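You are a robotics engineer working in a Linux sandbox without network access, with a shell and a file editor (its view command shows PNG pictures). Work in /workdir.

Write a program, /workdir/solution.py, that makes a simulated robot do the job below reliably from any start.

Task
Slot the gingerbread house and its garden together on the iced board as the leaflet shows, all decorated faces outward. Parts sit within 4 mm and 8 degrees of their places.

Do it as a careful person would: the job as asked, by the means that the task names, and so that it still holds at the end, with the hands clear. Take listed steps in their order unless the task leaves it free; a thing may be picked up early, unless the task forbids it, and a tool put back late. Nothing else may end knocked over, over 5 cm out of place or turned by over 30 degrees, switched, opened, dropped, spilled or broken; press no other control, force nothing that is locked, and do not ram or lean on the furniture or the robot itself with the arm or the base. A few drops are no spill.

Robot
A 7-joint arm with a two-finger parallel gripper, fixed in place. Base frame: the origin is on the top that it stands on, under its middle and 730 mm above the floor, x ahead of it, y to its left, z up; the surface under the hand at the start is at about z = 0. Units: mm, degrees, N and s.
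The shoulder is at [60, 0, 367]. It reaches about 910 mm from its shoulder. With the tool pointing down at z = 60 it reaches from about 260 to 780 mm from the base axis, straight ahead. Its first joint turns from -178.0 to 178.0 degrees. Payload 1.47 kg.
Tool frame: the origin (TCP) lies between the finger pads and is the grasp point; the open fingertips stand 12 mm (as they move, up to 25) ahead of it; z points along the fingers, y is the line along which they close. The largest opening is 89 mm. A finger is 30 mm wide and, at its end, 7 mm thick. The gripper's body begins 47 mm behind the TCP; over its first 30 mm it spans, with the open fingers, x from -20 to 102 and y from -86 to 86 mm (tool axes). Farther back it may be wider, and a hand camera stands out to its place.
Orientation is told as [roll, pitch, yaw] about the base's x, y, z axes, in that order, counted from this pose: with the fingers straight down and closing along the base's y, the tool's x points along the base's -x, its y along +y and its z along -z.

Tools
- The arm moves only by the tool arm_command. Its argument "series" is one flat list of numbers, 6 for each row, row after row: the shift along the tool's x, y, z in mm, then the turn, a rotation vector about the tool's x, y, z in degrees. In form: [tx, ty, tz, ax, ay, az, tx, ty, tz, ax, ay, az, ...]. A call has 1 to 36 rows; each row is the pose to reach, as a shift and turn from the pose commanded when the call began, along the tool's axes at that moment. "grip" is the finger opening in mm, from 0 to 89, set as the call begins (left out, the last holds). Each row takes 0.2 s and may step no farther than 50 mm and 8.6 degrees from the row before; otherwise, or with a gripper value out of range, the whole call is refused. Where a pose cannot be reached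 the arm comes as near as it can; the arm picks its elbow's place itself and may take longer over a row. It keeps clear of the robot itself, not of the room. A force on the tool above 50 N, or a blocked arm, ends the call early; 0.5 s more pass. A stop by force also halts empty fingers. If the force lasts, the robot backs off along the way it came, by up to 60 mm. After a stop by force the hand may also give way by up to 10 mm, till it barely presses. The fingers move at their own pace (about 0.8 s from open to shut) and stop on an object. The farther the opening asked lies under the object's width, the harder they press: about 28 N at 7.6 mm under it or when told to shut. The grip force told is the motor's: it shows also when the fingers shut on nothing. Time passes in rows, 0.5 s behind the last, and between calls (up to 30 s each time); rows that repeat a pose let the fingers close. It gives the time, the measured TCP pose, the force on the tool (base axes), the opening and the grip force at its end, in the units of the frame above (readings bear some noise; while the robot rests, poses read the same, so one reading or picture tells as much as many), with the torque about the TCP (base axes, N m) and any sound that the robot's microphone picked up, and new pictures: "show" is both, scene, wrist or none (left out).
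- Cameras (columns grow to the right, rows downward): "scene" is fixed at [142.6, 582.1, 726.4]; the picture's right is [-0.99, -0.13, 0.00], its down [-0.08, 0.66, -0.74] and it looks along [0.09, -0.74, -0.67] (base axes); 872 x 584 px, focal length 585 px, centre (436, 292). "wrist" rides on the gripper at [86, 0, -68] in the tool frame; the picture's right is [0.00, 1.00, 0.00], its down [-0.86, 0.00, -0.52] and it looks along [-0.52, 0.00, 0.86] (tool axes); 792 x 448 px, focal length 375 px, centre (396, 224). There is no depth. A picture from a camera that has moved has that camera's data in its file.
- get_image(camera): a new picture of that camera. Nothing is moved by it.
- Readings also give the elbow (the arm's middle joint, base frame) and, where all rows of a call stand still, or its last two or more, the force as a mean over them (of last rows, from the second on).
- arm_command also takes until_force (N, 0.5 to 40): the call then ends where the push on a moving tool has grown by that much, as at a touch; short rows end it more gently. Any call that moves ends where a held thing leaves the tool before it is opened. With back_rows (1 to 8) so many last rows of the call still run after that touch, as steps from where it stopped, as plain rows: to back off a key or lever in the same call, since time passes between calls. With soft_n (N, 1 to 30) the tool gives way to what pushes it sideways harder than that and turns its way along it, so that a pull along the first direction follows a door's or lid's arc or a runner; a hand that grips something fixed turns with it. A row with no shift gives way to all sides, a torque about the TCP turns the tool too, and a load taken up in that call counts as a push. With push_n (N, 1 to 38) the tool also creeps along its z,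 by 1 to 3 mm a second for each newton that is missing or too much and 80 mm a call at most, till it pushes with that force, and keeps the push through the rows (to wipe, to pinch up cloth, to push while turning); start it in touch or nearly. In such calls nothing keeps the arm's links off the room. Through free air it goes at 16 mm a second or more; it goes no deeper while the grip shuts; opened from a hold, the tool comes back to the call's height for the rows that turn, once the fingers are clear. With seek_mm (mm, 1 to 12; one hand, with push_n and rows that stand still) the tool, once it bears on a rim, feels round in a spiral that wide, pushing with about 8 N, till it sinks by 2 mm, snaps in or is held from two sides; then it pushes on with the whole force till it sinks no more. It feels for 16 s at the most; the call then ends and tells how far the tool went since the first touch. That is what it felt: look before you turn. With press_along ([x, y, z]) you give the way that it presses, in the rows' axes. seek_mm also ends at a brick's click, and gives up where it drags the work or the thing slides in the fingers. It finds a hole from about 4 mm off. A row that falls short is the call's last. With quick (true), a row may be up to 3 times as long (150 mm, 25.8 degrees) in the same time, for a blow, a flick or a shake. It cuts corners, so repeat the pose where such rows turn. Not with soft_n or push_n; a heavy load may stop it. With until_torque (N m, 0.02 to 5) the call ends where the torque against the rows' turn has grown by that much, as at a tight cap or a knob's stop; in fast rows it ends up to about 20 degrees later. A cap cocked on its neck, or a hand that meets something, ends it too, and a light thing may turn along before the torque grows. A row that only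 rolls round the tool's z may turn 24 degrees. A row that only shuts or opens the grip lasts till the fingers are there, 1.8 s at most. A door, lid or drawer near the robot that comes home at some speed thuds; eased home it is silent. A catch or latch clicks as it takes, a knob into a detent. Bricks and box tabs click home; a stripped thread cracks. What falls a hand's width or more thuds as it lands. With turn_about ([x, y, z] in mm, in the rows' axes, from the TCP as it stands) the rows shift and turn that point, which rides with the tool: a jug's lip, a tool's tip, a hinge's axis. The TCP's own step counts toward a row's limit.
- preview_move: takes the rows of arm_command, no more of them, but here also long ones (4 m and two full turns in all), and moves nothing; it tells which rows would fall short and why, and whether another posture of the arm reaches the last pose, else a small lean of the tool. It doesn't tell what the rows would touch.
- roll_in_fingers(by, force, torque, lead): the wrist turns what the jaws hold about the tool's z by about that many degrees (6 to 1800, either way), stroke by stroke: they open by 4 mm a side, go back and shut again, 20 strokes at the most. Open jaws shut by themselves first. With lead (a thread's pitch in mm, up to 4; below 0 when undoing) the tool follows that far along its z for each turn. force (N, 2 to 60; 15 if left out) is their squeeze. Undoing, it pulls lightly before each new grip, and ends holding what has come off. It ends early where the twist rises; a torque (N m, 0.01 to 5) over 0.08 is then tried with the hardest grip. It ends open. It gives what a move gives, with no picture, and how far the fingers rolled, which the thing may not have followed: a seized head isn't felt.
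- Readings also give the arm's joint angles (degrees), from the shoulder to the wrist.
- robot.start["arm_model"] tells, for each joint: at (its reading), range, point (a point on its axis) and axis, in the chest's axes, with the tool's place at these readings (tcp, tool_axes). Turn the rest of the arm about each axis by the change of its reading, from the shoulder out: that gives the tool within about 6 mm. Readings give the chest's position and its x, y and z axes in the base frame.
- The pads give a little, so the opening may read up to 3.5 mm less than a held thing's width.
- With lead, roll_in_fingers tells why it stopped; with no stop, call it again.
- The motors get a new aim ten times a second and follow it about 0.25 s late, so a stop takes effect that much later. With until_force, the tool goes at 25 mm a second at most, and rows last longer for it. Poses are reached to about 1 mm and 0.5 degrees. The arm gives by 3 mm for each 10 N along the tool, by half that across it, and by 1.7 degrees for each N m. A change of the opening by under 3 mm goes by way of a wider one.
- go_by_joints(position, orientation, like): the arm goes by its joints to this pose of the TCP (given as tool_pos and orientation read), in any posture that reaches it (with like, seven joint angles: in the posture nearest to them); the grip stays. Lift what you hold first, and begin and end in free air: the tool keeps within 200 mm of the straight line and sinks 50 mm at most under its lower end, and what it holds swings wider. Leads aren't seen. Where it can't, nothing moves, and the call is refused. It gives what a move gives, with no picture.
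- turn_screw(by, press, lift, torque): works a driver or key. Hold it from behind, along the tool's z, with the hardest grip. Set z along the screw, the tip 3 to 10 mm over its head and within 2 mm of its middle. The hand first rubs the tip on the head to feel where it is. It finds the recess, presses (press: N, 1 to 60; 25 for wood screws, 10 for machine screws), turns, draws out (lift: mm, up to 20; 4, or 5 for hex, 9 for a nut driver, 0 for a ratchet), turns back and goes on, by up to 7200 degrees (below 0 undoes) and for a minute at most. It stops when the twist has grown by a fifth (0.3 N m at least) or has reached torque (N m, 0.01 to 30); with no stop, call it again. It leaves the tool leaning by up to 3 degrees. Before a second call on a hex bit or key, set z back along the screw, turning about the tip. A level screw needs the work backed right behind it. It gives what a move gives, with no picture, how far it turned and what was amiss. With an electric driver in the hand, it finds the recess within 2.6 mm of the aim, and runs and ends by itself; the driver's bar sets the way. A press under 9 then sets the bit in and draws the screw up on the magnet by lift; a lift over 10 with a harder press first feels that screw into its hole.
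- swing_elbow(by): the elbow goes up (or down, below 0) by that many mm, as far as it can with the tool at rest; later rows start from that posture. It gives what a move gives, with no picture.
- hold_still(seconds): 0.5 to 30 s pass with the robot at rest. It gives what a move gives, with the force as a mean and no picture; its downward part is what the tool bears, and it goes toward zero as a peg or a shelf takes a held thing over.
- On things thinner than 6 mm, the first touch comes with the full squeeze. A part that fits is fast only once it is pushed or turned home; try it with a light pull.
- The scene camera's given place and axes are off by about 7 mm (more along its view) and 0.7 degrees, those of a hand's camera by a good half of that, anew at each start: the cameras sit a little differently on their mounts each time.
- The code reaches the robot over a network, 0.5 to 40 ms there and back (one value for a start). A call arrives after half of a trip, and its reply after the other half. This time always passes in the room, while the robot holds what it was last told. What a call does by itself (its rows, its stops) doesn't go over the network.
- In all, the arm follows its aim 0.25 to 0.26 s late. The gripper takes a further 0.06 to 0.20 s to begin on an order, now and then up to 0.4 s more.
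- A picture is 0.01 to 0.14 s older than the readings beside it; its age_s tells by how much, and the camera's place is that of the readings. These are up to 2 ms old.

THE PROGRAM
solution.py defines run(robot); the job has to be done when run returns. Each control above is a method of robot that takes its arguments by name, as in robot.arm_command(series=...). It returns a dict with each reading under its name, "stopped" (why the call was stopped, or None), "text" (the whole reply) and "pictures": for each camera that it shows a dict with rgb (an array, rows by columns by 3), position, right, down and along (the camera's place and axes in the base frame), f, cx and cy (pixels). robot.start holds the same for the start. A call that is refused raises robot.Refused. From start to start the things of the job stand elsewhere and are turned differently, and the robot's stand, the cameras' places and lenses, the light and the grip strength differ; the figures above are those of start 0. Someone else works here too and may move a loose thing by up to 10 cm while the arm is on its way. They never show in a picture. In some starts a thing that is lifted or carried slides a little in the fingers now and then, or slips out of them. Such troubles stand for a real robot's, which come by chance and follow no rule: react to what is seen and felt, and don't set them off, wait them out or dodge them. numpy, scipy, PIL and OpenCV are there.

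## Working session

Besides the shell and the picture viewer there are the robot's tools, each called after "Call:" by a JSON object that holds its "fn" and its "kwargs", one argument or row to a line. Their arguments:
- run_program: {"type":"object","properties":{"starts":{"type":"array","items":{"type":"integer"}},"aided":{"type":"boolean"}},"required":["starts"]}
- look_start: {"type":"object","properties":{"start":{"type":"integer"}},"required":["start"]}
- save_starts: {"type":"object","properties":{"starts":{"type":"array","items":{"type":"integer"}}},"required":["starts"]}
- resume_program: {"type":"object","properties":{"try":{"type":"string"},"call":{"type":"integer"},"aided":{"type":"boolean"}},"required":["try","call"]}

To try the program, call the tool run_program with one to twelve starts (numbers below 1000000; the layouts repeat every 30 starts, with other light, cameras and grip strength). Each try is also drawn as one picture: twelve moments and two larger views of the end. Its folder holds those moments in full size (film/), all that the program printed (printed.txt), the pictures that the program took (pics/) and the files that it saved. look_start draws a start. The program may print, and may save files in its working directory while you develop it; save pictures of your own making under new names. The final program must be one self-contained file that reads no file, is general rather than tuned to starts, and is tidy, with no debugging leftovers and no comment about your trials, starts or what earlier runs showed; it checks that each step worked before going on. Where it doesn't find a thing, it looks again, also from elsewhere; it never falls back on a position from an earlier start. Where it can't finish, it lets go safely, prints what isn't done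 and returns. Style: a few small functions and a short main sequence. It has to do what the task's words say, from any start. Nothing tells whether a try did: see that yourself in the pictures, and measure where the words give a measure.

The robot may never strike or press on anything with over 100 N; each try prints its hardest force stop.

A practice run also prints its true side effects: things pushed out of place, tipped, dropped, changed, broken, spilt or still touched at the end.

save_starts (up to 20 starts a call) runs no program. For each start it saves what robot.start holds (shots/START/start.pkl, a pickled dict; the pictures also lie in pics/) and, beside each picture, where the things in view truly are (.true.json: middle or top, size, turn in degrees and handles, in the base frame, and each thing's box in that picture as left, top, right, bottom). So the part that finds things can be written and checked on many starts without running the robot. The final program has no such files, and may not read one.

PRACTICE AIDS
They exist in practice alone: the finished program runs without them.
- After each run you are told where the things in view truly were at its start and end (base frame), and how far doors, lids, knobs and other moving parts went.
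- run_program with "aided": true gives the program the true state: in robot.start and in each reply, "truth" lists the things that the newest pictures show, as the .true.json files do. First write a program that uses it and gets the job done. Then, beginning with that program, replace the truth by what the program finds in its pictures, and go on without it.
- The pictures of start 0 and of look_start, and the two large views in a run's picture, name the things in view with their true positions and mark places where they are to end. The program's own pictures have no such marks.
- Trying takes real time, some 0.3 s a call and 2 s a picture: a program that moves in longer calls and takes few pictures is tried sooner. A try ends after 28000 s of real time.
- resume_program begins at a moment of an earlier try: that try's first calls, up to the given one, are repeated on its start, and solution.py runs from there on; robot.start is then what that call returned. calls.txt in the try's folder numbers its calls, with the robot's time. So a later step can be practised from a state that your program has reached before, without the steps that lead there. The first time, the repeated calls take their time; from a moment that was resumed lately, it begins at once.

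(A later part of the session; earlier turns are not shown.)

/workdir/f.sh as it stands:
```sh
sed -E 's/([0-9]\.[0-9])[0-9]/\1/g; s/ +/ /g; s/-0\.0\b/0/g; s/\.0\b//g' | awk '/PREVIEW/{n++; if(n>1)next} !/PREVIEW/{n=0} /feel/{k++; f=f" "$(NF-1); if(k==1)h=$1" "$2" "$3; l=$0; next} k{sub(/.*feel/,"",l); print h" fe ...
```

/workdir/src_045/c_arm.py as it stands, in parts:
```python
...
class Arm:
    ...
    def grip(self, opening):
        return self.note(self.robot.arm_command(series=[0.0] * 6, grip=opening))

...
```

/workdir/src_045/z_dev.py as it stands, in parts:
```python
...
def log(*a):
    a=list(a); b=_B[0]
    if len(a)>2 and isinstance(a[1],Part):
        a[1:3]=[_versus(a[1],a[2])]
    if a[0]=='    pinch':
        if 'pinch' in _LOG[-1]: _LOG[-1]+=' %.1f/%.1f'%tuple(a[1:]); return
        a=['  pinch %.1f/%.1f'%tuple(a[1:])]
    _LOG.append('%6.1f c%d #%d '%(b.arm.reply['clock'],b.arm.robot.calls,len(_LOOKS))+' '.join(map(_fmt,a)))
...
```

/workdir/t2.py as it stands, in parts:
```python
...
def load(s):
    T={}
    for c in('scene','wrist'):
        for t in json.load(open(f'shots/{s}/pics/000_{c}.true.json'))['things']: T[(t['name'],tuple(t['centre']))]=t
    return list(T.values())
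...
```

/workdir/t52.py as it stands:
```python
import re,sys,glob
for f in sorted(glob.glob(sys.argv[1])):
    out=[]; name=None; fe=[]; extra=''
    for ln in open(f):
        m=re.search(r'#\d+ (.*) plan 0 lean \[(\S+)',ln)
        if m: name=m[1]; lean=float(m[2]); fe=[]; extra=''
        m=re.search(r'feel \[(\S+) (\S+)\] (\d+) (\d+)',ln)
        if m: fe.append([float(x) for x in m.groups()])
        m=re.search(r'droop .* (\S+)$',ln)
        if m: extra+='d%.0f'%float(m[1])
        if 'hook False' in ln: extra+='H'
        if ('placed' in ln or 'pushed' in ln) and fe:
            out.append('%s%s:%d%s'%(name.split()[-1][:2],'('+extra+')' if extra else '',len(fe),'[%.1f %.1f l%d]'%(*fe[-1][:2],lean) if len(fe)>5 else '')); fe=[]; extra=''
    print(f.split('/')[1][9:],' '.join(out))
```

```bash
cd /workdir && python3 t52.py 'runs/045*/log.txt'; sed -n '/right roof plan/,$p' runs/045_start218/log.txt | grep -v -E "sight|there|high" | sh f.sh 170 | head -70; echo;  sed -n '/right roof plan/,$p' runs/045_start234/log.txt | sh f.sh 220; sed -n '/right fence plan/,/placed/p' runs/045_start222/log.txt | sh f.sh 220
```

```text
218 wa:2 wa:1 ga:1 ga:1 ri:1 ro(d-14):5
220 wa:1 wa:3 ga:1 ga:1 ri:2 ro(d-0):4 ro:77[0.5 -0.1 l0] ro(d-1):1 ch:1 bo:1 tr:1 tr:6[-0.1 0.4 l0] tr:1 tr:1 fe:1 fe:2 ma:29[0.7 0.3 l50] sn:2
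222 wa:18[-1.1 1.8 l0] wa:1 ga:1 ga:2 ri:1 ro(d-1):2 ro:1 ro(d-2):2 ch:1 bo:5 tr:1 tr:6[1.8 -0.1 l0] tr:1 tr:1 fe:4 fe:12[0.8 0.6 l25] ma:1 sn:2
223 wa:1 wa:6[-1.0 -0.4 l0] ga:1 ga:1 ri:1 ro:2 ro(d-4):2 ro(d-4):3 ch:1 tr:1 tr:2 tr:1 tr:1 fe:4 ra:1 fe:10[-2.9 0.2 l25] ma:1 sn:7[1.0 -0.8 l-10]
227 wa:1 wa:1 ga:1 ga:1 ri:1 ro(d-2):2 ro:1 ro(d-2):1 ch:1 tr:1 tr:3 tr:1 tr:1 fe:3 fe:3 ma:1 sn:1
229 wa:2 wa:2 ga:1 ga:1 ri:1 ro(d-6):3 ro:1 ro(d-7):3 ch:1 tr:1 tr:8[1.7 0.3 l0] tr:1 tr:1 fe:6[-0.7 0.4 l35] fe:1 ma:2 sn:1
232 wa:2 wa:2 ga:1 ga:1 ri:2 ro(d-3):3 ro:1 ro(d-6):2 ch:1 bo:1 bo:1 tr:1 tr:2 tr:1 tr:1 fe:5 fe:2 ra:1 ra:1 ra:1 ma:1 sn:1
233 wa:1 wa:1 ga:1 ga:1 ri:1 ro(d-1):3 ro:2 ro(d-4):1 ch:1 bo:1 tr:1 tr:4 tr:1 tr:1 fe:26[0.5 0.6 l25] fe:4 ma:12[-0.8 1.2 l40] sn:1
234 wa:2 wa:4 ga:1 ga:1 ri:1
235 wa:1 wa:2 ga:1 ga:1 ri:1 ro(d-1):3 ro:1 ro(d-2):1 ch:1 bo:1 bo:1 tr:1 tr:5 tr:1 tr:1 fe:2 fe:4 ra:1 ma:1 sn:1
237 wa:6[-0.3 1.2 l0] wa:1 ga:1 ga:3 ri:1 ro(d-2):1 ro:1 ro(d-6):5 ch:1 bo:2 tr:1 tr:9[1.6 -0.6 l0] tr:1 tr:1 fe:17[1.1 -0.5 l15] fe:1 ma:1 sn:2
238 wa:3 wa:11[-1.8 -0.8 l-10] ga:1 ga:2 ri:1 ro:2 ro(d-1):1 ro(d-1):5 ch:1 tr:4 tr:5 tr:1 tr:1 fe:3 fe:2 ma:1 sn:4
 471.3 c352 #34 right roof plan 0 lean [33 0]
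 482.8 c361 #36 pinch 9.8/0 9.4/0 8.3/0 7.9/1.3 8/0.9 8.3/0.6 8.1/0.1 8/0.2 8/1.7 8/0 7.9/0.1 8/3.3 8.1/2 8/0.3 8.3/1.9 7.7/1.7 7.8/0.2 8.2/0.1 8.1/1.8 7.9/0.3 7.9/0.7 7.
 659 c539 #36 grasp [0 0.1 1.3 0 0 -0.2] 3.4
 660.5 c540 #37 shift -
 672.3 c543 #37 SHORT arm_command [77.8 56.8 -28.7 20 12.1 132.2 -25.6] s far as the arm can: row 10 (row 10: the arm is stretched; short by 7 mm and 0 degrees) joints al
 678.6 c545 #38 leg [72 330 671 -29 0 196] -10.4 2.9
 680.7 c547 #39 leg [63 330 671 -29 0 232] -10.8 3.1
 682.8 c549 #40 leg [55 330 671 -29 0 269] -11.4 2.9
 684.9 c551 #41 leg [46 330 671 -29 0 305] -11.9 3
 687.5 c553 #42 leg [46 618 569 -29 -60 305] -13 3.5
 698.5 c557 #44 held - 2.4
 698.5 c558 #44 droop - -13.9
 706.9 c564 #44 hook True 2.9 2.5
711.2 c566 #44 feel x5: 6 12 9 7 29 last [1.4 1.6] 29 31
 740.2 c583 #45 placed - True
 748 c590 #45 left roof plan 0 lean [33 0]
 758.6 c598 #47 pinch 9.9/0 8.7/0.1 8.8/0 8.2/0.6 7.9/0 7.7/1.9 8.2/0.1 7.9/1.6 8.1/0.3 8.1/0.2 8/2.9 7.8/0.4 7.9/0.1 7.9/2.3 8/1.2 8.2/0 8.1/0 7.8/2.5 8/1.7 8.1/0.2 7.9/
 925.9 c763 #47 grasp [-1 -0.3 -0.6 0 0.1 -0.1] 3.6
 927.4 c764 #48 shift -
 939.5 c767 #48 SHORT arm_command [81.3 54.5 -27.7 21.2 12.2 133.8 -21.9] s far as the arm can: row 11 (row 11: the arm is stretched; short by 12 mm and 0 degrees) joints
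 945.6 c769 #49 leg [75 330 671 -29 0 192] -13.3 3.2
 948.5 c771 #50 leg [79 330 671 -29 0 156] -13 2.9
 950.5 c773 #51 leg [83 330 671 -29 0 120] -14.7 3.2
 952.5 c775 #52 leg [87 330 671 -29 0 84] -15.2 3.4
 955.5 c777 #53 leg [87 224 569 -29 -60 84] -17.1 3.7
 967.7 c781 #55 held - 3.7
 967.7 c782 #55 droop - -16.7
 976 c788 #55 hook True 12.1 12.4
980.3 c790 #55 feel x25: 5 5 4 3 3 4 3 4 4 1 1 2 2 2 2 2 2 1 2 3 2 1 1 3 2 last [-0.8 1.5] 2 32
1062.5 c867 #56 held - 12.2
1062.5 c868 #56 droop - -23.3
1071 c874 #56 hook True 12 13.1
1075.3 c876 #56 feel x25: 5 5 4 5 4 2 1 1 1 1 0 1 1 1 0 1 0 1 2 1 3 0 1 1 1 last [-2.9 0.6] 1 32
1151.4 c953 #57 held - 12.5
1151.4 c954 #57 droop - -23
1159.7 c960 #57 hook True 12.2 12.4
1163.1 c962 #57 feel x25: 1 1 2 1 1 2 1 2 1 2 2 2 1 2 2 1 2 1 2 3 1 2 0 3 2 last [-1.4 1] 2 32
1239.9 c1039 #58 held - 12.2
1239.9 c1040 #58 droop - -23.2
1248.4 c1046 #58 hook True 11.9 12.4
1251.9 c1048 #58 feel x25: 2 3 2 2 2 3 1 2 2 2 2 2 3 3 2 3 1 3 2 2 2 2 2 2 3 last [-2 -1.7] 3 32
1330 c1125 #59 held - 12.5
1330 c1126 #59 droop - -23.5
1338.4 c1132 #59 hook True 11.9 12.3
1341.7 c1134 #59 feel x25: 1 1 1 1 1 2 1 2 1 2 2 2 1 2 1 2 2 3 1 2 2 2 3 2 1 last [2.4 0.9] 1 32
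1417.2 c1211 #60 held - 12.8
1417.2 c1212 #60 droop - -23
1425.6 c1218 #60 hook True 12.2 12.2
1430 c1220 #60 feel x25: 4 4 3 3 4 4 4 2 4 4 3 4 3 3 4 4 3 4 3 4 3 4 3 4 4 last [-0.8 -1.9] 4 32
1521.8 c1298 #61 leg [104 301 539 -6 -60 68] -0.3 12
1521.8 c1299 #61 SHORT arm_command [173 -5 -64.5 100.4 175.5 -68.5 -62.8] row 8 (row 8: joint 1, 5 at its end (1 is at the shoulder); short by 17 mm and 5 degrees) joints
1525.7 c1300 #62 leg [104 330 701 -6 0 68] -0.5 12.2
1533.4 c1302 #62 SHORT arm_command [174.6 -3.7 -68 115.2 176.5 -53 -63.9] w 13 (row 13: joint 1, 5 at its end (1 is at the shoulder); short by 4 mm and 0 degrees) joints 
1536.6 c1303 #62 HEARD heard: crash

 509 c388 #34 right roof plan 0 lean [33 0]
 513.1 c391 #35 high large rack True 0.9
 515.1 c393 #36 sight large rack 0.9 [-0.1 0 0]
 515.1 c393 #36 there -
 520.4 c396 #36 pinch 9.4/0.1 9.4/0 9.2/0 8.4/0 8.2/0 8/0.6 8.1/0.1 8/1.9 8.2/0.1 8/0 8.6/0 8.3/2.6 7.9/1.6 7.9/0.5 7.8/0.1 8/1.5 7.9/0.1 8/0 7.8/3.4 7.9/0 8/0 8/0.3 8.1/0.1 8/3.6 7.9/0.5 7.8/2.2 7.8/3 7.9/0.1 7.9/1.5 8.
 698.9 c574 #36 grasp [0.3 0.6 -1.2 0.1 -0.1 0] 3.4
 700.4 c575 #37 shift -
 719 c580 #38 leg [73 330 671 -29 0 203] -8 3.2
 721.2 c582 #39 leg [59 330 671 -29 0 253] -9.6 3.5
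 723.5 c584 #40 leg [45 330 671 -29 0 304] -10.4 3.7
 726.3 c586 #41 leg [45 633 569 -29 -60 304] -11 3.2
 732.6 c588 #42 high board True 0.5
 732.6 c589 #42 SHORT arm_command [45.8 75.6 -29.9 -4.2 1.3 168.6 -133.1] n: row 6 (row 6: joint 4 at its end (1 is at the shoulder); short by 13 mm and 0 degrees) joints allow a turn about the tool's z of: [20, 0] chest
 734.4 c590 #42 HEARD heard: crash stopped in row 5: the held thing left the tool;
 734.4 c590 #42 SHORT arm_command [56.7 58.5 -38.5 25.8 -1.8 158.8 -140.6] as far as the arm can: row 5 (row 5: the arm is stretched; short by 12 mm and 0 degrees) joints allow a turn about the tool's z of: [310, -10] ch
 736.8 c591 #42 SHORT arm_command [56.7 58.5 -38.5 25.5 -2 159.1 -140.8] as far as the arm can: row 1 (row 1: the arm is stretched; short by 9 mm and 0 degrees) joints allow a turn about the tool's z of: [310, -10] chest
 740.1 c593 #43 leg [45 634 569 -29 -60 304] -24.5 0
 742.9 c595 #44 leg [45 330 671 -29 0 304] 0 0.2
 745.2 c597 #45 leg [59 330 671 -29 0 253] 0 0
 747.3 c599 #46 leg [73 330 671 -29 0 203] -14.4 0.1
 754.3 c601 #47 high large rack False 0
 758.2 c603 #48 held - 0
1221.2 c910 #96 right fence plan 0 lean [15 0]
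1228.4 c915 #97 high small rack True 0.9
1230.6 c917 #98 sight small rack 0.9 [1.5 -0.9 -0.2]
1230.6 c917 #98 there -
1230.6 c918 #98 SHORT arm_command [-55.6 -44.4 13.3 181.3 28.9 53.1 -136.5] arm can: row 1 (row 1: the arm would meet the robot's body; short by 30 mm and 0 degrees) joints allow a turn about the tool's z of: [0, -40] ch
1231.3 c919 #98 SHORT arm_command [-55.6 -44.4 13.3 181.3 28.9 53.1 -136.4] arm can: row 1 (row 1: the arm would meet the robot's body; short by 5 mm and 0 degrees) joints allow a turn about the tool's z of: [0, -40] che
1232 c920 #98 SHORT arm_command [-55.8 -45.4 13.2 181.1 28.5 54.2 -136.2] arm can: row 1 (row 1: the arm would meet the robot's body; short by 5 mm and 0 degrees) joints allow a turn about the tool's z of: [0, -40] chest
1233.9 c922 #98 SHORT arm_command [-55.7 -44 13 181.3 28.7 52.8 -136.7] arm can: row 2 (row 2: the arm would meet the robot's body; short by 4 mm and 0 degrees) joints allow a turn about the tool's z of: [0, -40] chest p
1235.7 c924 #98 SHORT arm_command [-55.7 -44 13 181.3 28.7 52.7 -136.7] arm can: row 1 (row 1: the arm would meet the robot's body; short by 5 mm and 0 degrees) joints allow a turn about the tool's z of: [0, -40] chest p
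1237.1 c926 #98 SHORT arm_command [-56 -45.3 12.9 181 28.2 54.2 -136.3] arm can: row 1 (row 1: the arm would meet the robot's body; short by 7 mm and 0 degrees) joints allow a turn about the tool's z of: [0, -40] chest p
1237.8 c927 #98 SHORT arm_command [-56 -45.2 12.9 181 28.1 54.2 -136.3] arm can: row 1 (row 1: the arm would meet the robot's body; short by 38 mm and 0 degrees) joints allow a turn about the tool's z of: [0, -40] chest 
1244.7 c935 #98 PREVIEW 23 (row 22: the arm would meet the robot's body; short by 30 mm and 0 degr
1244.7 c938 #98 right fence plan 0 lean [25 0]
1251.5 c943 #99 high small rack True 0.9
1253.7 c945 #100 sight small rack 0.9 [-0.9 0.5 0.1]
1253.7 c945 #100 there -
1259.3 c948 #100 pinch 8.8/0.1 8.2/0.1 7.9/0 8.1/1.1 7.9/0 8.1/0.2 7.8/4.7
1270.9 c961 #100 grasp [0.7 -0.1 -0.6 0 0.1 0] 4.7
1279.9 c967 #101 high board True 0.9
1282.2 c969 #102 sight board 0.8 [-1.4 -0.4 -0.2]
1282.2 c969 #102 held - 3.9
1288.1 c972 #102 feel x12: 10 7 8 9 7 7 8 7 9 8 7 22 last [0.8 0.5] 22 23
1330.9 c1009 #103 placed - True
```

```bash
cd /workdir && cat src/x_cap.py; ls runs | sed 's/_start.*//' | uniq -c | awk '{printf "%s:%s ",$2,$1}'; echo; grep -l -E "crash" runs/*/printed.txt runs/*/log.txt 2>/dev/null | tr '\n' ' '; python3 - <<'EOF'
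import re,glob,numpy as np
for f in sorted(glob.glob('runs/0[34]*/log.txt')):
    t=open(f).read(); F=[float(b) for ln in t.split('\n') if 'pinch' in ln for a,b in re.findall(r'([\d.]+)/([\d.]+)',ln)]
    if len(F)<60: continue
    F=np.array(F); print(f[5:-8],len(F),'p95 %.1f max %.1f'%(np.percentile(F[(F>1)&(F<7)],90),F[F<7].max()),F[F>=7],'crash' if 'crash' in t else '',end=' | ')
EOF
```

```text
def _run(robot):
    b=Builder(robot); arm=b.arm; shut=arm.grip(0)['grip_force']; log('shut',shut); arm.grip(89)
    b.survey(); rng=np.random.default_rng(1)
    def state(c):
        r=arm.note(robot.arm_command(series=[0.]*6,show='scene'))
        T=[t for t in r['truth'] if 'roof' in t['name']]
        if not T: return 'unseen'
        t=min(T,key=lambda t:norm(np.array(t['centre'])-c))
        return t
    def pinch(lo,hi=99,ask=7.2):
        for k in range(25):
            f=arm.grip(ask)['grip_force']
            if lo<=f<=hi: break
            arm.grip(rng.uniform(11,14))
        return f,k
    def weight():
        return arm.note(robot.hold_still(seconds=6))['contact_force'][2]
    part=b.parts[6]; stand=part.stand
    def G(x,z,phi): return pose(x,0,z,pitch=phi)@pose(z=FINGERTIP)@FINGERS_DOWN
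    def side(g):
        return max((g,g@pose(yaw=180)),key=lambda g:min(ease(stand.place@part.seat@g),15)+(g[0,0]<0))
    arm.travel(shifted(stand.place@part.seat@side(G(0,80,0)),[0,0,100]),CRUISE); b.sight(stand)
    P=stand.place@part.seat; c=apply(P,[0,0,50])
    levels=[(.11*shut,.16*shut,7.2),(.195*shut,99,7.2)]+[(7,10,4.3),(14,99,5.)]*(shut<16.5)
    for x,z,phi in ((30,80,0),(45,80,0),(60,80,0),(60,70,0),(68,45,27),(64.5,45,27),(62,60,45)):
        g=side(G(x,z,phi)); t=P@g
        arm.move(shifted(t,[0,0,70]),20)
        if not arm.move(t,8,until_force=4): log('blocked',x,z,phi); arm.move(shifted(arm.at,[0,0,70])); continue
        arm.settle(t)
        for lo,hi,ask in levels:
            f,k=pinch(lo,hi,ask)
            arm.move(shifted(t,[0,0,10]),4); a=state(c); robot.hold_still(seconds=4); e=state(c)
            log('cap',x,z,phi,'f',f,'tries',k,'now',arm.reply['grip_force'],[s if s=='unseen' else (s['tilt'],*s['foot_top_z']) for s in (a,e)])
            arm.move(t,4,until_force=3); arm.grip(OPEN); arm.move(t)
        arm.move(shifted(t,[0,0,70]),20)
    # free air
    g=side(G(64.5,45,27)); t=P@g
    arm.move(shifted(t,[0,0,70]),20); arm.move(t,8,until_force=4); arm.settle(t)
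    w0=weight(); f,k=pinch(.195*shut); g=inv(P)@arm.at; log('air',f,k)
    def rel():
        s=state(apply(arm.at@inv(g),[0,0,50]))
        if s=='unseen': return log('  unseen')
        p=apply(g@inv(arm.at),s['centre']); log('  rel',p,'turn',heading([64.5-p[0],55-p[2]])-heading([64.5,5]),'f',arm.reply['grip_force'])
    up=shifted(P,[0,0,125]); tilt=up@pose(z=50,roll=-45)@pose(z=-50)
    arm.follow(line(arm.at,shifted(P,[0,0,15])@g,8)+line(shifted(P,[0,0,15])@g,up@g,35)+line(up@g,tilt@g)); rel()
    for i in range(3): robot.hold_still(seconds=3); rel()
    w1=weight(); rel(); log('weight',w0,w1)
    arm.move(up@g); rel()
    for i in range(2): robot.hold_still(seconds=3); rel()
003:1 004:1 005:1 006:1 007:3 008:1 009:1 010:2 011:2 012:5 013:1 014:1 015:8 016:4 017:3 018:4 019:3 020:6 021:5 022:1 023:5 024:1 025:5 026:1 027:3 028:6 029:6 030:1 031:2 032:8 033:12 034:2 035:3 036:12 037:3 038:12 039:3 040:12 041:1 042:3 043:1 044:1 045:12 
runs/009_start17/printed.txt runs/045_start218/printed.txt runs/017_start19/log.txt runs/017_start26/log.txt runs/018_start107/log.txt runs/018_start137/log.txt runs/018_start17/log.txt runs/020_start0/log.txt runs/020_start17/log.txt runs/020_start19/log.txt runs/020_start20/log.txt runs/020_start4/log.txt runs/020_start6/log.txt runs/032_start51/log.txt runs/032_start55/log.txt runs/033_start0/log.txt runs/033_start20/log.txt runs/033_start3/log.txt runs/036_start86/log.txt runs/045_start218/log.txt runs/045_start234/log.txt 032_start39 81 p95 4.9 max 5.2 []  | 032_start44 80 p95 4.2 max 4.5 []  | 032_start49 98 p95 4.3 max 4.5 []  | 032_start51 78 p95 4.4 max 5.2 [] crash | 036_start60 146 p95 4.2 max 4.6 []  | 036_start67 140 p95 4.1 max 4.5 []  | 036_start71 158 p95 4.2 max 4.9 []  | 036_start73 155 p95 4.2 max 4.6 []  | 036_start74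 138 p95 4.2 max 4.8 []  | 036_start75 195 p95 4.1 max 4.5 []  | 036_start79 144 p95 4.1 max 4.7 []  | 036_start81 145 p95 4.1 max 4.7 []  | 036_start82 146 p95 4.0 max 4.5 []  | 036_start85 350 p95 3.3 max 4.1 []  | 036_start88 123 p95 3.9 max 4.5 []  | 038_start115 270 p95 3.9 max 4.2 []  | 038_start116 171 p95 4.1 max 4.6 []  | 038_start197 150 p95 3.7 max 4.5 []  | 038_start61 77 p95 4.1 max 4.4 []  | 038_start64 268 p95 3.4 max 3.9 []  | 038_start65 91 p95 4.5 max 5.1 []  | 038_start68 90 p95 3.7 max 4.5 []  | 038_start69 149 p95 4.0 max 4.8 []  | 038_start70 141 p95 4.3 max 4.7 []  | 038_start76 178 p95 4.4 max 4.7 []  | 038_start89 207 p95 3.8 max 4.8 []  | 040_start211 148 p95 4.1 max 4.9 []  | 040_start212 166 p95 4.3 max 4.6 []  | 040_start213 130 p95 4.2 max 4.5 []  | 040_start214 150 p95 4.1 max 4.4 []  | 040_start215 169 p95 3.9 max 4.7 []  | 040_start216 197 p95 3.8 max 4.9 []  | 040_start218 239 p95 3.2 max 3.9 [13.8]  | 040_start222 100 p95 4.1 max 4.6 []  | 040_start227 61 p95 3.8 max 4.4 []  | 040_start228 137 p95 4.0 max 4.3 []  | 040_start230 132 p95 4.1 max 4.6 []  | 040_start234 183 p95 3.5 max 3.8 []  | 045_start218 251 p95 3.3 max 3.6 [] crash | 045_start220 165 p95 4.1 max 4.6 [18.8]  | 045_start222 156 p95 4.3 max 4.8 []  | 045_start223 235 p95 3.7 max 4.4 [17.7]  | 045_start227 185 p95 4.1 max 4.9 []  | 045_start229 253 p95 3.7 max 4.2 []  | 045_start232 145 p95 4.1 max 4.8 []  | 045_start233 151 p95 4.2 max 5.1 []  | 045_start234 181 p95 3.5 max 4.0 [] crash | 045_start235 151 p95 3.9 max 4.4 []  | 045_start237 140 p95 4.1 max 4.5 []  | 045_start238 156 p95 4.0 max 4.7 []  | 
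```

```bash
cd /workdir; for f in runs/017_start19 runs/017_start26 runs/018_start107 runs/018_start137 runs/018_start17 runs/020_start0 runs/020_start17 runs/020_start4 runs/032_start51 runs/033_start0; do echo "== $f"; grep -m1 shut $f/log.txt | cut -c1-80; grep -m1 -B3 -A1 crash $f/log.txt | cut -c1-200; done; cat runs/009_start17/printed.txt | cut -c1-200 | head -30
```

```text
== runs/017_start19
  80.7 #10   STOP stopped in row 1: the held thing left the tool; the commanded pose is now the measured one
 151.7 #10 GRIP right roof 8.00 7.2:3.5>10.6>10.1 7.2:1.7>20.4>20.1 8.2:0.1>17.8>21.5 7.2:2.3>20.8>21.4 7.2:3.0>21.0>21.3 8.2:0.1>9.2>8.8 7.2:1.5>21.0>20.6 7.2:2.9>21.2>20.6 8.2:0.1>21.8>21.3 7.2:3.0>
 159.8 #11   sight large rack 0.86 [-0.13 -0.43 0.01]
 170.5 #11   HEARD heard: crash
 171.5 #11 GRIP left roof 8.50 7.2:3.8>22.3>21.8 BROKE 8.5
== runs/017_start26
  58.0 #9 survey [-1.65 1.64 2.75 -0.28 0.13 0.06] [0.96 0.93 0.90]
  69.4 #10   sight large rack 0.91 [0.33 0.17 -0.00]
  80.8 #10   HEARD heard: crash stopped in row 1: the held thing left the tool; the commanded pose 
  80.8 #10   STOP stopped in row 1: the held thing left the tool; the commanded pose is now the measured one
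== runs/018_start107
   1.9 #0 shut 21.50
   1.9 #0 shut 21.50
  62.0 #9 survey [2.06 -0.36 3.56 0.10 0.05 -0.29] [0.94 0.88 0.93]
 152.1 #10   sight large rack 0.96 [0.30 0.26 0.03]
 164.1 #10   HEARD heard: crash
 172.0 #11   sight large rack 0.79 [-0.14 -0.00 -0.05]
== runs/018_start137
   1.7 #0 shut 22.50
   1.7 #0 shut 22.50
  61.4 #9 survey [1.83 0.96 -0.99 -0.20 0.10 0.25] [0.94 0.87 0.93]
 150.7 #10   sight large rack 0.96 [0.36 0.00 0.07]
 225.3 #10   HEARD heard: crash
 233.4 #11   sight large rack 0.79 [0.40 -0.02 -0.09]
== runs/018_start17
   1.7 #0 shut 18.50
   1.7 #0 shut 18.50
  61.9 #9 survey [2.97 2.01 4.62 0.03 0.32 0.16] [0.91 0.87 0.94]
 151.0 #10   sight large rack 0.87 [0.32 0.36 0.02]
 160.9 #10   HEARD heard: crash
 168.5 #11   sight large rack 0.06 [-1.39 -0.76 1.07]
== runs/020_start0
   1.6 #0 shut 22.40
  57.5 #9 survey [0.37 -0.25 4.54 0.31 -0.51 -0.17] [0.95 0.86 0.90]
  69.3 #10   sight large rack 0.88 [0.86 -0.52 -0.09]
 279.0 #11   sight large rack 0.87 [-0.24 -0.10 -0.19]
 289.3 #11   HEARD heard: crash
 484.6 #11 n 200 shut 22.40
== runs/020_start17
   1.6 #0 shut 18.50
   1.6 #0 shut 18.50
  55.7 #9 survey [3.20 2.13 4.62 0.04 0.30 0.19] [0.89 0.86 0.94]
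  62.6 #10   sight large rack 0.93 [0.25 0.24 -0.02]
  97.5 #10   HEARD heard: crash
 104.4 #11   sight large rack 0.81 [0.26 -0.15 0.04]
== runs/020_start4
   1.8 #0 shut 22.50
   1.8 #0 shut 22.50
  58.4 #9 survey [-1.72 1.40 7.13 -0.02 0.04 -0.13] [0.90 0.89 0.93]
  64.4 #10   sight large rack 0.89 [0.76 -0.19 -0.06]
  78.9 #10   HEARD heard: crash
  86.0 #11   sight large rack 0.06 [1.39 -0.99 -0.14]
== runs/032_start51
 523.9 c371 #49   SHORT arm_command [117.30 -99.30 -78.80 147.10 -85.80 103.90 -175.30]  row 23 (row 23: joint 7 at its end (1 is at the shoulder); short by 3.0 mm and 6.0 degrees) joints allow a turn
 530.2 c372 #50   sight large rack 0.99 [-0.11 0.30 -0.06]
 530.2 c372 #50   held true[0.5 -0.3 -0.1] yaw -0 tilt 1 [0.02 0.25 -0.02 -0.14 -0.08 -0.44] 0.45 F 2.7
 530.2 c374 #50   HEARD heard: crash, crash stops so far: 1 stopped in row 5: the ar
 530.2 c374 #50   SHORT arm_command [119.80 -115.40 -77.90 147.80 -94.80 117.90 -175.50] row 4 (row 4: joint 2, 7 at its end (1 is at the shoulder); short by 5.0 mm and 1.0 degrees) joints allow a tur
== runs/033_start0
   1.6 c1 #0 shut 22.40
 203.1 c178 #11   sight large rack 0.76 [0.36 0.06 -0.08]
 317.6 c296 #11 window gable plan 0 lean [-0.00 0.00]
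 323.7 c302 #12   sight large rack 0.79 [-0.13 0.30 -0.14]
 362.3 c340 #12   HEARD heard: crash
 370.4 c348 #12 door gable plan 0 lean [-0.00 0.00]
go [579.3 341.7  85. ] [   0.     0.  -135.2] -> [575.7, 343.1, 88.8] [0.0, -0.1, -135.1] [32.7, 47.0, 1.2, 89.0, -1.2, 44.0, -10.5] None [0.0, -0.8, 0.6] 17.7 []
wall biscuit 5 grip 7.8 18.2 [0.0, 0.4, -0.1] [ 0.5  0.  -0.5] []
[-0.3, -0.7, 0.4]
go [579.8 341.7  83.5] [   0.     0.  -135.1] -> [580.9, 342.1, 84.6] [0.1, -0.1, -135.2] [32.0, 48.2, 1.7, 87.7, -1.9, 44.2, -10.3] stopped in row 6: the force on the tool changed by as much as was a
  back [1.1 0.4 0.1] [-0.7, 1.0, 0.5] 7.8 17.9
wall biscuit 4 grip 8.1 18.4 [-0.2, 0.7, -0.3] [-0.6 -0.3 -0.2] []
roof biscuit 4.5 grip 8.1 9.1 [0.4, -0.1, -0.2] [0.1 0.6 0.2] []
[-0.3, -0.5, -0.3]
  back [-1.1 -1.3  0. ] [1.1, 1.7, 0.8] 8.1 8.6
roof biscuit 3 grip 4.0 0.1 [0.3, -0.3, 0.6] [ 0.7 -1.  -0.9] ['heard: crash']
door gable 4 grip 8.2 11.1 [-0.2, -0.8, -0.6] [-1.2  0.   0.3] []
[0.0, -0.2, -0.6]
go [668.1 211.3 102.3] [   0.2   -0.2 -135.2] -> [668.3, 212.1, 103.1] [0.3, 0.0, -135.2] [18.1, 50.0, 1.7, 80.9, -2.0, 49.0, -24.4] stopped in row 6: the force on the tool changed by as much as was a
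  back [ 0.2  0.8 -0.2] [0.4, -0.4, 0.7] 8.2 11.0
window gable 2 grip 8.3 13.9 [0.5, -0.1, 0.1] [-0.4 -0.  -0.5] ['heard: crash']
ridge biscuit 1 grip 8.9 23.1 [0.8, -0.1, -0.9] [-0.5  0.1 -0.6] ['heard: crash']
pointed tree biscuit 2 grip 1.7 0.2 [-0.2, 0.2, -0.2] [ 0.4 -0.4 -0.2] []
forked tree biscuit 3 grip 1.8 0.0 [-0.8, -0.5, 0.4] [-0.1  0.8 -0.5] []
fence biscuit 2 grip 44.8 9.7 [1.2, -0.3, 4.4] [-0.4 -1.3 -0.4] []
chimney biscuit 3 grip 43.2 9.0 [-1.2, -0.2, 2.7] [-0.3 -0.1 -0.1] []
[-0.5, -0.2, 0.4]
```

```bash
cd /workdir && cat src/x_grip.py src/x_pinch.py; ls runs | grep -E "^0(19|21|22|23)_"; grep -h -o -E "(\S+ ){2}[0-9.]+/1[0-9]\.[0-9]( \S+){0,3}" runs/04*/log.txt
```

```text
def _run(robot):
    b=Builder(robot); arm=b.arm; D=[]; shut=arm.grip(0)['grip_force']; log('shut',shut); arm.grip(89)
    b.survey(); rng=np.random.default_rng(int(abs(robot.start['joint angles'][0])*100))
    def G(x,z,phi): return pose(x,0,z,pitch=phi)@pose(z=FINGERTIP)@FINGERS_DOWN
    try:
      for idx,g in ((5,G(68,45,27)),(6,G(65,50,27))):
        part=b.parts[idx]; stand=part.stand
        arm.grip(OPEN)
        arm.travel(shifted(stand.place@part.seat@g,[0,0,100]),CRUISE); b.sight(stand)
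        t=stand.place@part.seat@g; arm.move(shifted(t,[0,0,70]))
        if arm.move(t,8,until_force=4):
            arm.settle(t)
            for k in range(100):
                off=(0,0)
                if k%5==0:
                    off=(rng.uniform(-.7,.7),rng.uniform(-.4,.4)); arm.move(t@pose(y=off[0],yaw=off[1]),grip=15.); r0=arm.reply; pre=15
                else: pre=rng.uniform(11,15); r0=arm.grip(pre)
                ask=rng.uniform(3.6,4.7); r1=arm.grip(ask); crash='crash' in r1['text']
                D.append(dict(name=part.name,k=k,off=off,pre=pre,ask=ask,w0=r0['grip_width'],w=r1['grip_width'],f=r1['grip_force'],crash=crash,shut=shut))
                if crash: break
        arm.grip(OPEN); arm.move(shifted(arm.at,[0,0,100]),20)
    finally: pickle.dump(D,open('grip.pkl','wb')); log('n',len(D),'shut',shut)

def _run(robot):
    b=Builder(robot); arm=b.arm; D=[]; shut=arm.grip(0)['grip_force']; log('shut',shut); arm.grip(89)
    b.survey(); rng=np.random.default_rng(int(abs(robot.start['joint angles'][0])*100))
    try:
      for idx in (0,1,2,3,8,10):
        part=b.parts[idx]; stand=part.stand
        b.stage(stand)
        plan=b.choose(part,stand.place@part.seat,stand,upright_plans(part,[part.seat],12))
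        if not plan: continue
        try: b.approach(stand,part.seat,plan)
        except Trouble: continue
        t=stand.place@part.seat@plan.grasp; arm.follow([shifted(t,[0,0,70])])
        if arm.follow([t],5,until_force=3.5):
            for k in range(48):
                if k%8==7: arm.grip(15); arm.follow([t])
                pre=rng.uniform(12,14); r0=arm.grip(pre)
                ask=(7.45,7.35,7.25,7.15)[k%4]; r1=arm.grip(ask); crash='crash' in r1['text']
                D.append(dict(name=part.name,k=k,pre=pre,ask=ask,w0=r0['grip_width'],w=r1['grip_width'],f=r1['grip_force'],crash=crash,shut=shut,dt=r1['clock']-r0['clock'],err=to_twist(inv(t)@arm.at),F=r1['contact_force']))
                if crash: break
        arm.grip(15); arm.rise(100,20)
        if len(D)>=240: break
    finally: pickle.dump(D,open('grip.pkl','wb')); log('n',len(D),'shut',shut,'full',[(d['ask'],d['f'],d['crash']) for d in D if d['f']>7 or d['crash']])
019_start14
019_start17
019_start19
021_start0
021_start1
021_start2
021_start3
021_start4
022_start20
023_start0
023_start16
023_start17
023_start19
023_start26
8.4/1.8 8.0/2.0 8.2/13.8 8.1/1.9 8.0/0.8 7.9/3.7
8.1/2.5 7.8/0.0 7.9/18.8 8.3/1.7 8.3/0.4 8.1/1.6
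8.1/0.3 7.8/2.2 8.2/17.7 8.1/2.5 7.9/0.4 8.0/4.2
```

```bash
cd /workdir && python3 - <<'EOF'
import pickle,glob,numpy as np
for f in sorted(glob.glob('runs/0*/grip.pkl')):
    D=pickle.load(open(f,'rb'))
    if not D: continue
    print(f,len(D),list(D[0].keys()) if isinstance(D[0],dict) else D[0])
    if isinstance(D[0],dict):
        fk=[k for k in D[0] if k.startswith('f')][-1]
        F=np.array([d[fk] for d in D]); 
        print('   shut',D[0].get('shut'),'hist',np.histogram(F,[0,1,5,7,9,11,13,15,18,21,30])[0],[{k:(round(v,1) if isinstance(v,float) else v) for k,v in d.items() if k not in('err','F','off','shut','crash')} for d in D if d.get('crash')])
EOF
grep -h -m1 shut runs/021_*/log.txt runs/022*/log.txt; grep -h -E "cap|rel|weight|air" runs/022_start20/log.txt | cut -c1-150 | head -50
```

```text
runs/012_start107/grip.pkl 215 ('shut', 0, 0, 0, 0.0, 22.5, 0, False)
runs/012_start137/grip.pkl 215 ('shut', 0, 0, 0, 0.0, 22.4, 0, False)
runs/012_start167/grip.pkl 215 ('shut', 0, 0, 0, 0.0, 22.8, 0, False)
runs/012_start17/grip.pkl 215 ('shut', 0, 0, 0, 0.1, 18.5, 0, False)
runs/012_start77/grip.pkl 215 ('shut', 0, 0, 0, 0.1, 22.9, 0, False)
runs/018_start107/grip.pkl 340 ['name', 'pre', 'ask', 'w0', 'f0', 'w', 'f', 'dt', 't0', 'crash', 'shut']
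   shut 21.5 hist [ 41  18  31  24  14  13  28  13  25 133] [{'name': 'window gable', 'pre': 8.7, 'ask': 4.8, 'w0': 14.8, 'f0': 0.0, 'w': 8.4, 'f': 21.6, 'dt': 0.7, 't0': 163.4}, {'name': 'door gable', 'pre': 21.0, 'ask': 5.0, 'w0': 20.9, 'f0': 0.0, 'w': 7.5, 'f': 9.6, 'dt': 1.6, 't0': 368.0}, {'name': 'right roof', 'pre': 10.1, 'ask': 6.1, 'w0': 9.8, 'f0': 0.1, 'w': 6.8, 'f': 0.1, 'dt': 1.8, 't0': 386.4}, {'name': 'left roof', 'pre': 25.4, 'ask': 4.6, 'w0': 24.9, 'f0': 0.0, 'w': 7.7, 'f': 22.5, 'dt': 1.7, 't0': 405.5}]
runs/018_start137/grip.pkl 340 ['name', 'pre', 'ask', 'w0', 'f0', 'w', 'f', 'dt', 't0', 'crash', 'shut']
   shut 22.5 hist [41 30 90 50 38 24  2  0 13 52] [{'name': 'window gable', 'pre': 9.1, 'ask': 4.8, 'w0': 8.2, 'f0': 0.0, 'w': 8.2, 'f': 10.0, 'dt': 1.2, 't0': 224.1}, {'name': 'door gable', 'pre': 12.5, 'ask': 5.1, 'w0': 12.9, 'f0': 0.1, 'w': 7.4, 'f': 6.9, 'dt': 1.5, 't0': 332.5}, {'name': 'right roof', 'pre': 8.9, 'ask': 5.1, 'w0': 9.6, 'f0': 0.1, 'w': 0.0, 'f': 0.1, 'dt': 1.3, 't0': 371.9}, {'name': 'left roof', 'pre': 21.2, 'ask': 4.7, 'w0': 21.1, 'f0': 0.1, 'w': 8.1, 'f': 21.8, 'dt': 1.2, 't0': 417.2}]
runs/018_start14/grip.pkl 340 ['name', 'pre', 'ask', 'w0', 'f0', 'w', 'f', 'dt', 't0', 'crash', 'shut']
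   shut 15.9 hist [40 94 63 89  9  0  0 45  0  0] []
runs/018_start17/grip.pkl 340 ['name', 'pre', 'ask', 'w0', 'f0', 'w', 'f', 'dt', 't0', 'crash', 'shut']
   shut 18.5 hist [338   1   0   0   0   0   0   1   0   0] [{'name': 'window gable', 'pre': 10.0, 'ask': 6.3, 'w0': 10.6, 'f0': 0.1, 'w': 8.2, 'f': 17.5, 'dt': 1.1, 't0': 159.8}]
runs/020_start0/grip.pkl 200 ['name', 'k', 'off', 'pre', 'ask', 'w0', 'w', 'f', 'crash', 'shut']
   shut 22.4 hist [99  0  0  0  1 14  8  0  2 76] []
runs/020_start17/grip.pkl 114 ['name', 'k', 'off', 'pre', 'ask', 'w0', 'w', 'f', 'crash', 'shut']
   shut 18.5 hist [ 0  0  0  7 68  2  0 19 18  0] [{'name': 'right roof', 'k': 13, 'pre': 14.0, 'ask': 4.6, 'w0': 13.5, 'w': 8.1, 'f': 16.6}]
runs/020_start19/grip.pkl 101 ['name', 'k', 'off', 'pre', 'ask', 'w0', 'w', 'f', 'crash', 'shut']
   shut 22.7 hist [ 0  0  0  0  9 20  7  0  1 64] [{'name': 'left roof', 'k': 0, 'pre': 15, 'ask': 4.3, 'w0': 14.3, 'w': 8.0, 'f': 20.2}]
runs/020_start20/grip.pkl 2 ['name', 'k', 'off', 'pre', 'ask', 'w0', 'w', 'f', 'crash', 'shut']
   shut 21.8 hist [0 0 0 0 0 0 0 0 0 2] [{'name': 'right roof', 'k': 0, 'pre': 15, 'ask': 4.4, 'w0': 14.4, 'w': 8.6, 'f': 21.7}, {'name': 'left roof', 'k': 0, 'pre': 15, 'ask': 3.6, 'w0': 14.3, 'w': 9.3, 'f': 25.7}]
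runs/020_start4/grip.pkl 4 ['name', 'k', 'off', 'pre', 'ask', 'w0', 'w', 'f', 'crash', 'shut']
   shut 22.5 hist [1 0 0 0 1 2 0 0 0 0] [{'name': 'right roof', 'k': 3, 'pre': 11.8, 'ask': 4.4, 'w0': 11.6, 'w': 0.3, 'f': 0.0}]
runs/020_start6/grip.pkl 1 ['name', 'k', 'off', 'pre', 'ask', 'w0', 'w', 'f', 'crash', 'shut']
   shut 15.9 hist [1 0 0 0 0 0 0 0 0 0] [{'name': 'right roof', 'k': 0, 'pre': 15, 'ask': 4.4, 'w0': 15.2, 'w': 0.0, 'f': 0.0}]
runs/033_start0/grip.pkl 256 ['name', 'k', 'pre', 'ask', 'w0', 'w', 'f', 'crash', 'shut', 'dt', 'err', 'F']
   shut 22.4 hist [148 100   6   0   0   0   0   0   2   0] [{'name': 'window gable', 'k': 15, 'pre': 13.2, 'ask': 7.2, 'w0': 12.8, 'w': 8.1, 'f': 19.4, 'dt': 0.9}]
runs/033_start1/grip.pkl 240 ['name', 'k', 'pre', 'ask', 'w0', 'w', 'f', 'crash', 'shut', 'dt', 'err', 'F']
   shut 14.5 hist [125 112   0   0   0   0   0   3   0   0] []
runs/033_start14/grip.pkl 240 ['name', 'k', 'pre', 'ask', 'w0', 'w', 'f', 'crash', 'shut', 'dt', 'err', 'F']
   shut 15.9 hist [142  98   0   0   0   0   0   0   0   0] []
runs/033_start17/grip.pkl 240 ['name', 'k', 'pre', 'ask', 'w0', 'w', 'f', 'crash', 'shut', 'dt', 'err', 'F']
   shut 18.5 hist [132 104   1   0   0   0   0   3   0   0] []
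runs/033_start2/grip.pkl 240 ['name', 'k', 'pre', 'ask', 'w0', 'w', 'f', 'crash', 'shut', 'dt', 'err', 'F']
   shut 19.1 hist [132 108   0   0   0   0   0   0   0   0] []
runs/033_start20/grip.pkl 264 ['name', 'k', 'pre', 'ask', 'w0', 'w', 'f', 'crash', 'shut', 'dt', 'err', 'F']
   shut 21.8 hist [154 109   0   0   0   0   0   0   0   1] [{'name': 'window gable', 'k': 23, 'pre': 13.6, 'ask': 7.2, 'w0': 13.9, 'w': 8.4, 'f': 21.1, 'dt': 1.1}]
runs/033_start3/grip.pkl 272 ['name', 'k', 'pre', 'ask', 'w0', 'w', 'f', 'crash', 'shut', 'dt', 'err', 'F']
   shut 20.1 hist [163 101   4   1   0   0   0   0   2   1] [{'name': 'left forked tree', 'k': 31, 'pre': 13.8, 'ask': 7.2, 'w0': 14.1, 'w': 9.3, 'f': 7.3, 'dt': 1.6}]
runs/033_start4/grip.pkl 240 ['name', 'k', 'pre', 'ask', 'w0', 'w', 'f', 'crash', 'shut', 'dt', 'err', 'F']
   shut 22.5 hist [133 102   5   0   0   0   0   0   0   0] []
runs/033_start44/grip.pkl 240 ['name', 'k', 'pre', 'ask', 'w0', 'w', 'f', 'crash', 'shut', 'dt', 'err', 'F']
   shut 20.6 hist [138 100   1   0   0   0   0   0   1   0] []
runs/033_start55/grip.pkl 240 ['name', 'k', 'pre', 'ask', 'w0', 'w', 'f', 'crash', 'shut', 'dt', 'err', 'F']
   shut 23.0 hist [137  98   5   0   0   0   0   0   0   0] []
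runs/033_start6/grip.pkl 240 ['name', 'k', 'pre', 'ask', 'w0', 'w', 'f', 'crash', 'shut', 'dt', 'err', 'F']
   shut 15.9 hist [136 103   1   0   0   0   0   0   0   0] []
runs/033_start7/grip.pkl 240 ['name', 'k', 'pre', 'ask', 'w0', 'w', 'f', 'crash', 'shut', 'dt', 'err', 'F']
   shut 15.3 hist [138 101   0   0   0   0   0   1   0   0] []
```

```bash
cd /workdir && for f in runs/017_*/log.txt runs/019_*/log.txt; do echo == $f; grep -E "GRIP|shut|crash|cap" $f | cut -c1-420 | head -14; done; python3 - <<'EOF'
import pickle,numpy as np
D=pickle.load(open('runs/018_start14/grip.pkl','rb'))
print([(round(d['pre'],1),d['f0'],round(d['ask'],1),d['f']) for d in D if d['pre']<8.3][:80])
EOF
```

```text
== runs/017_start14/log.txt
 140.5 #10 GRIP right roof 7.80 7.2:0.7>7.4>8.1 7.2:0.9>15.8>15.6 8.2:0.0>5.7>5.3 7.2:15.1>15.8>15.7 7.2:1.6>15.8>16.4 8.2:0.1>5.1>5.0 7.2:2.4>10.0>10.0 7.2:0.6>15.3>15.4 8.2:0.1>6.4>6.3 7.2:0.7>15.2>15.2 7.2:1.9>16.3>15.7 8.2:0.1>6.0>5.7 7.2:1.5>7.5>7.8 7.2:1.0>15.9>15.6 8.2:0.1>16.6>15.7 7.2:2.0>15.7>15.7 7.2:2.0>16.0>15.9 8.2:0.0>15.6>15.6
 229.5 #11 GRIP left roof 8.00 7.2:1.8>9.4>9.3 7.2:1.0>15.4>15.6 8.2:0.1>16.3>15.8 7.2:2.1>10.1>10.4 7.2:1.1>10.0>9.9 8.2:1.3>5.6>6.1 7.2:0.5>15.4>15.7 7.2:2.2>16.0>15.8 8.2:0.0>13.5>15.7 7.2:1.8>15.6>15.9 7.2:1.4>9.9>9.7 8.2:1.1>16.0>15.9 7.2:2.0>15.2>16.0 7.2:2.2>15.7>16.0 8.2:0.0>6.2>5.9 7.2:0.5>15.3>16.1 7.2:1.3>9.8>10.0 8.2:1.1>15.7>16.0
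 320.1 #12 GRIP window gable 8.10 7.2:0.9>15.3>15.1 7.2:0.9>8.1>8.8 8.2:0.5>16.2>15.4 7.2:2.4>10.1>10.4 7.2:0.3>15.8>16.1 8.2:1.2>15.5>16.1 7.2:1.2>15.7>16.2 7.2:1.4>15.5>16.2 8.2:0.1>6.3>6.6 7.2:0.6>15.4>15.8 7.2:1.2>15.8>15.9 8.2:0.0>6.9>6.6 7.2:0.8>15.6>15.8 7.2:0.7>16.0>16.1 8.2:0.0>6.3>7.0 7.2:0.8>15.7>15.9 7.2:1.0>16.2>16.3 8.2:1.0>15.7>15.9
== runs/017_start19/log.txt
 151.7 #10 GRIP right roof 8.00 7.2:3.5>10.6>10.1 7.2:1.7>20.4>20.1 8.2:0.1>17.8>21.5 7.2:2.3>20.8>21.4 7.2:3.0>21.0>21.3 8.2:0.1>9.2>8.8 7.2:1.5>21.0>20.6 7.2:2.9>21.2>20.6 8.2:0.1>21.8>21.3 7.2:3.0>13.0>13.0 7.2:2.2>19.8>20.3 8.2:0.1>20.5>21.8 7.2:2.9>20.6>20.8 7.2:1.5>12.6>13.0 8.2:0.1>9.9>8.7 7.2:0.7>12.8>13.4 7.2:1.3>12.9>12.5 8.2:0.1>9.1>8.5
 170.5 #11   HEARD heard: crash
 171.5 #11 GRIP left roof 8.50 7.2:3.8>22.3>21.8 BROKE 8.5
 191.2 #12   HEARD heard: crash
 192.2 #12 GRIP window gable 8.60 7.2:1.6>20.9>20.5 BROKE 8.6
== runs/017_start26/log.txt
  80.8 #10   HEARD heard: crash stopped in row 1: the held thing left the tool; the commanded pose 
  81.8 #10 GRIP right roof 4.00 7.2:3.8>0.0>0.0 BROKE 4.0
 172.1 #11 GRIP left roof 8.10 7.2:0.1>20.2>19.9 7.2:1.8>10.3>10.0 8.2:1.8>20.2>21.3 7.2:1.8>10.1>9.8 7.2:2.1>20.8>20.6 8.2:0.0>21.3>21.8 7.2:2.8>21.4>21.6 7.2:1.4>9.7>10.0 8.2:0.1>6.5>6.5 7.2:1.0>20.3>20.2 7.2:3.1>21.5>20.7 8.2:0.0>8.6>8.4 7.2:1.6>9.6>10.8 7.2:2.1>20.6>21.1 8.2:0.0>19.3>21.5 7.2:2.9>21.1>21.1 7.2:3.1>11.1>9.9 8.2:1.2>20.6>20.5
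 267.4 #12 GRIP window gable 7.80 7.2:1.1>20.7>20.7 7.2:1.7>21.3>21.1 8.2:1.6>20.8>21.2 7.2:1.5>12.9>12.1 7.2:1.0>20.5>20.9 8.2:2.4>21.6>20.7 7.2:1.1>13.0>13.7 7.2:1.5>20.8>20.9 8.2:2.4>21.2>20.6 7.2:1.7>21.0>20.9 7.2:2.3>21.0>21.2 8.2:0.0>8.2>7.9 7.2:0.7>21.1>20.9 7.2:1.8>20.3>20.4 8.2:0.1>8.3>8.1 7.2:0.7>10.5>10.5 7.2:1.3>13.1>13.1 8.2:1.2>20.8>20.6
== runs/019_start14/log.txt
   1.6 #0 shut 15.90
 110.7 #10 cap 30 80 0 f 1.80 tries 13 now 2.30 [[0 14.00 115.00] [0 14.00 115.00]]
 122.6 #10 cap 30 80 0 f 15.50 tries 0 now 15.60 [[0 16.00 117.00] [0 16.00 117.00]]
 134.0 #10 cap 30 80 0 f 8.70 tries 0 now 9.30 [[0 16.00 117.00] [0 16.00 117.00]]
 148.2 #10 cap 30 80 0 f 16.70 tries 1 now 16.70 [[0 16.00 117.00] [0 16.00 117.00]]
 170.5 #10 cap 45 80 0 f 2.00 tries 1 now 2.20 [[1 16.00 118.00] [1 16.00 118.00]]
 183.7 #10 cap 45 80 0 f 4.10 tries 1 now 3.90 [[3 11.00 118.00] [2 11.00 118.00]]
 195.1 #10 cap 45 80 0 f 8.10 tries 0 now 8.00 [[1 14.00 115.00] [1 14.00 115.00]]
 209.5 #10 cap 45 80 0 f 16.50 tries 1 now 16.50 [[1 16.00 117.00] [1 16.00 117.00]]
 231.5 #10 cap 60 80 0 f 2.20 tries 1 now 2.00 [[2 10.00 114.00] [2 10.00 114.00]]
 260.2 #10 cap 60 80 0 f 3.60 tries 8 now 3.40 [[1 13.00 116.00] [1 13.00 116.00]]
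 271.9 #10 cap 60 80 0 f 8.30 tries 0 now 7.70 [[0 16.00 116.00] [0 16.00 116.00]]
 286.4 #10 cap 60 80 0 f 16.80 tries 1 now 16.40 [[0 16.00 116.00] [0 16.00 116.00]]
 308.9 #10 cap 60 70 0 f 2.10 tries 1 now 2.00 [[1 13.00 114.00] [1 13.00 114.00]]
== runs/019_start17/log.txt
   1.7 #0 shut 18.50
  80.4 #10 cap 30 80 0 f 2.10 tries 0 now 2.20 [[1 13.00 117.00] [1 13.00 117.00]]
 125.9 #10 cap 30 80 0 f 4.10 tries 16 now 4.10 [[0 16.00 116.00] [0 16.00 116.00]]
 160.2 #10 cap 45 80 0 f 2.20 tries 7 now 2.70 [[1 13.00 116.00] [1 13.00 116.00]]
 174.1 #10 cap 45 80 0 f 4.00 tries 1 now 3.80 [[3 12.00 118.00] [5 6.00 119.00]]
 219.6 #10 cap 60 80 0 f 2.40 tries 13 now 2.10 [[9 6.00 128.00] [9 6.00 128.00]]
 259.5 #10 cap 60 80 0 f 3.80 tries 14 now 3.80 [[6 12.00 128.00] [9 6.00 129.00]]
 285.5 #10 cap 60 70 0 f 2.10 tries 3 now 2.80 [[8 6.00 126.00] [8 6.00 126.00]]
 311.0 #10 cap 60 70 0 f 3.80 tries 7 now 3.20 [[9 6.00 129.00] [9 6.00 129.00]]
 362.3 #10 cap 68 45 27 f 2.10 tries 15 now 1.90 [[8 6.00 127.00] [8 6.00 127.00]]
 395.8 #10 cap 68 45 27 f 3.90 tries 11 now 4.50 [[8 6.00 127.00] [8 6.00 127.00]]
 423.6 #10 cap 64.50 45 27 f 2.70 tries 4 now 2.50 [[9 6.00 128.00] [9 6.00 128.00]]
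 465.8 #10 cap 64.50 45 27 f 3.80 tries 15 now 3.60 [[9 6.00 128.00] [9 6.00 128.00]]
 509.3 #10 cap 62 60 45 f 2.50 tries 11 now 2.30 [[8 6.00 127.00] [8 6.00 127.00]]
== runs/019_start19/log.txt
   1.8 #0 shut 22.70
  93.2 #10 cap 30 80 0 f 3.10 tries 0 now 2.50 [[1 15.00 117.00] [1 15.00 117.00]]
 108.3 #10 cap 30 80 0 f 4.50 tries 2 now 4.40 [[5 15.00 127.00] [5 14.00 128.00]]
 149.1 #10 cap 45 80 0 f 2.80 tries 10 now 2.50 [[10 6.00 129.00] [9 6.00 129.00]]
 182.9 #10 cap 45 80 0 f 4.70 tries 10 now 4.20 [[7 11.00 129.00] [10 6.00 130.00]]
 242.8 #10 cap 60 80 0 f 2.60 tries 19 now 3.20 [[9 6.00 128.00] [9 6.00 128.00]]
 295.1 #10 cap 60 80 0 f 4.90 tries 20 now 4.30 [[8 8.00 128.00] [9 6.00 128.00]]
 323.8 #10 cap 60 70 0 f 2.80 tries 4 now 2.80 [[9 6.00 129.00] [9 6.00 129.00]]
 384.6 #10 cap 60 70 0 f 4.80 tries 23 now 4.10 [[9 6.00 128.00] [9 6.00 128.00]]
 439.3 #10 cap 68 45 27 f 2.80 tries 16 now 3.00 [[8 6.00 126.00] [8 6.00 126.00]]
 462.3 #10 cap 68 45 27 f 4.50 tries 5 now 4.60 [[9 6.00 129.00] [9 6.00 129.00]]
 489.3 #10 cap 64.50 45 27 f 3.50 tries 3 now 4.40 [[9 6.00 128.00] [9 6.00 128.00]]
 514.6 #10 cap 64.50 45 27 f 4.50 tries 7 now 4.80 [[9 6.00 128.00] [9 6.00 128.00]]
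 539.5 #10 cap 62 60 45 f 2.90 tries 2 now 2.50 [[8 6.00 127.00] [8 6.00 127.00]]
[]
```

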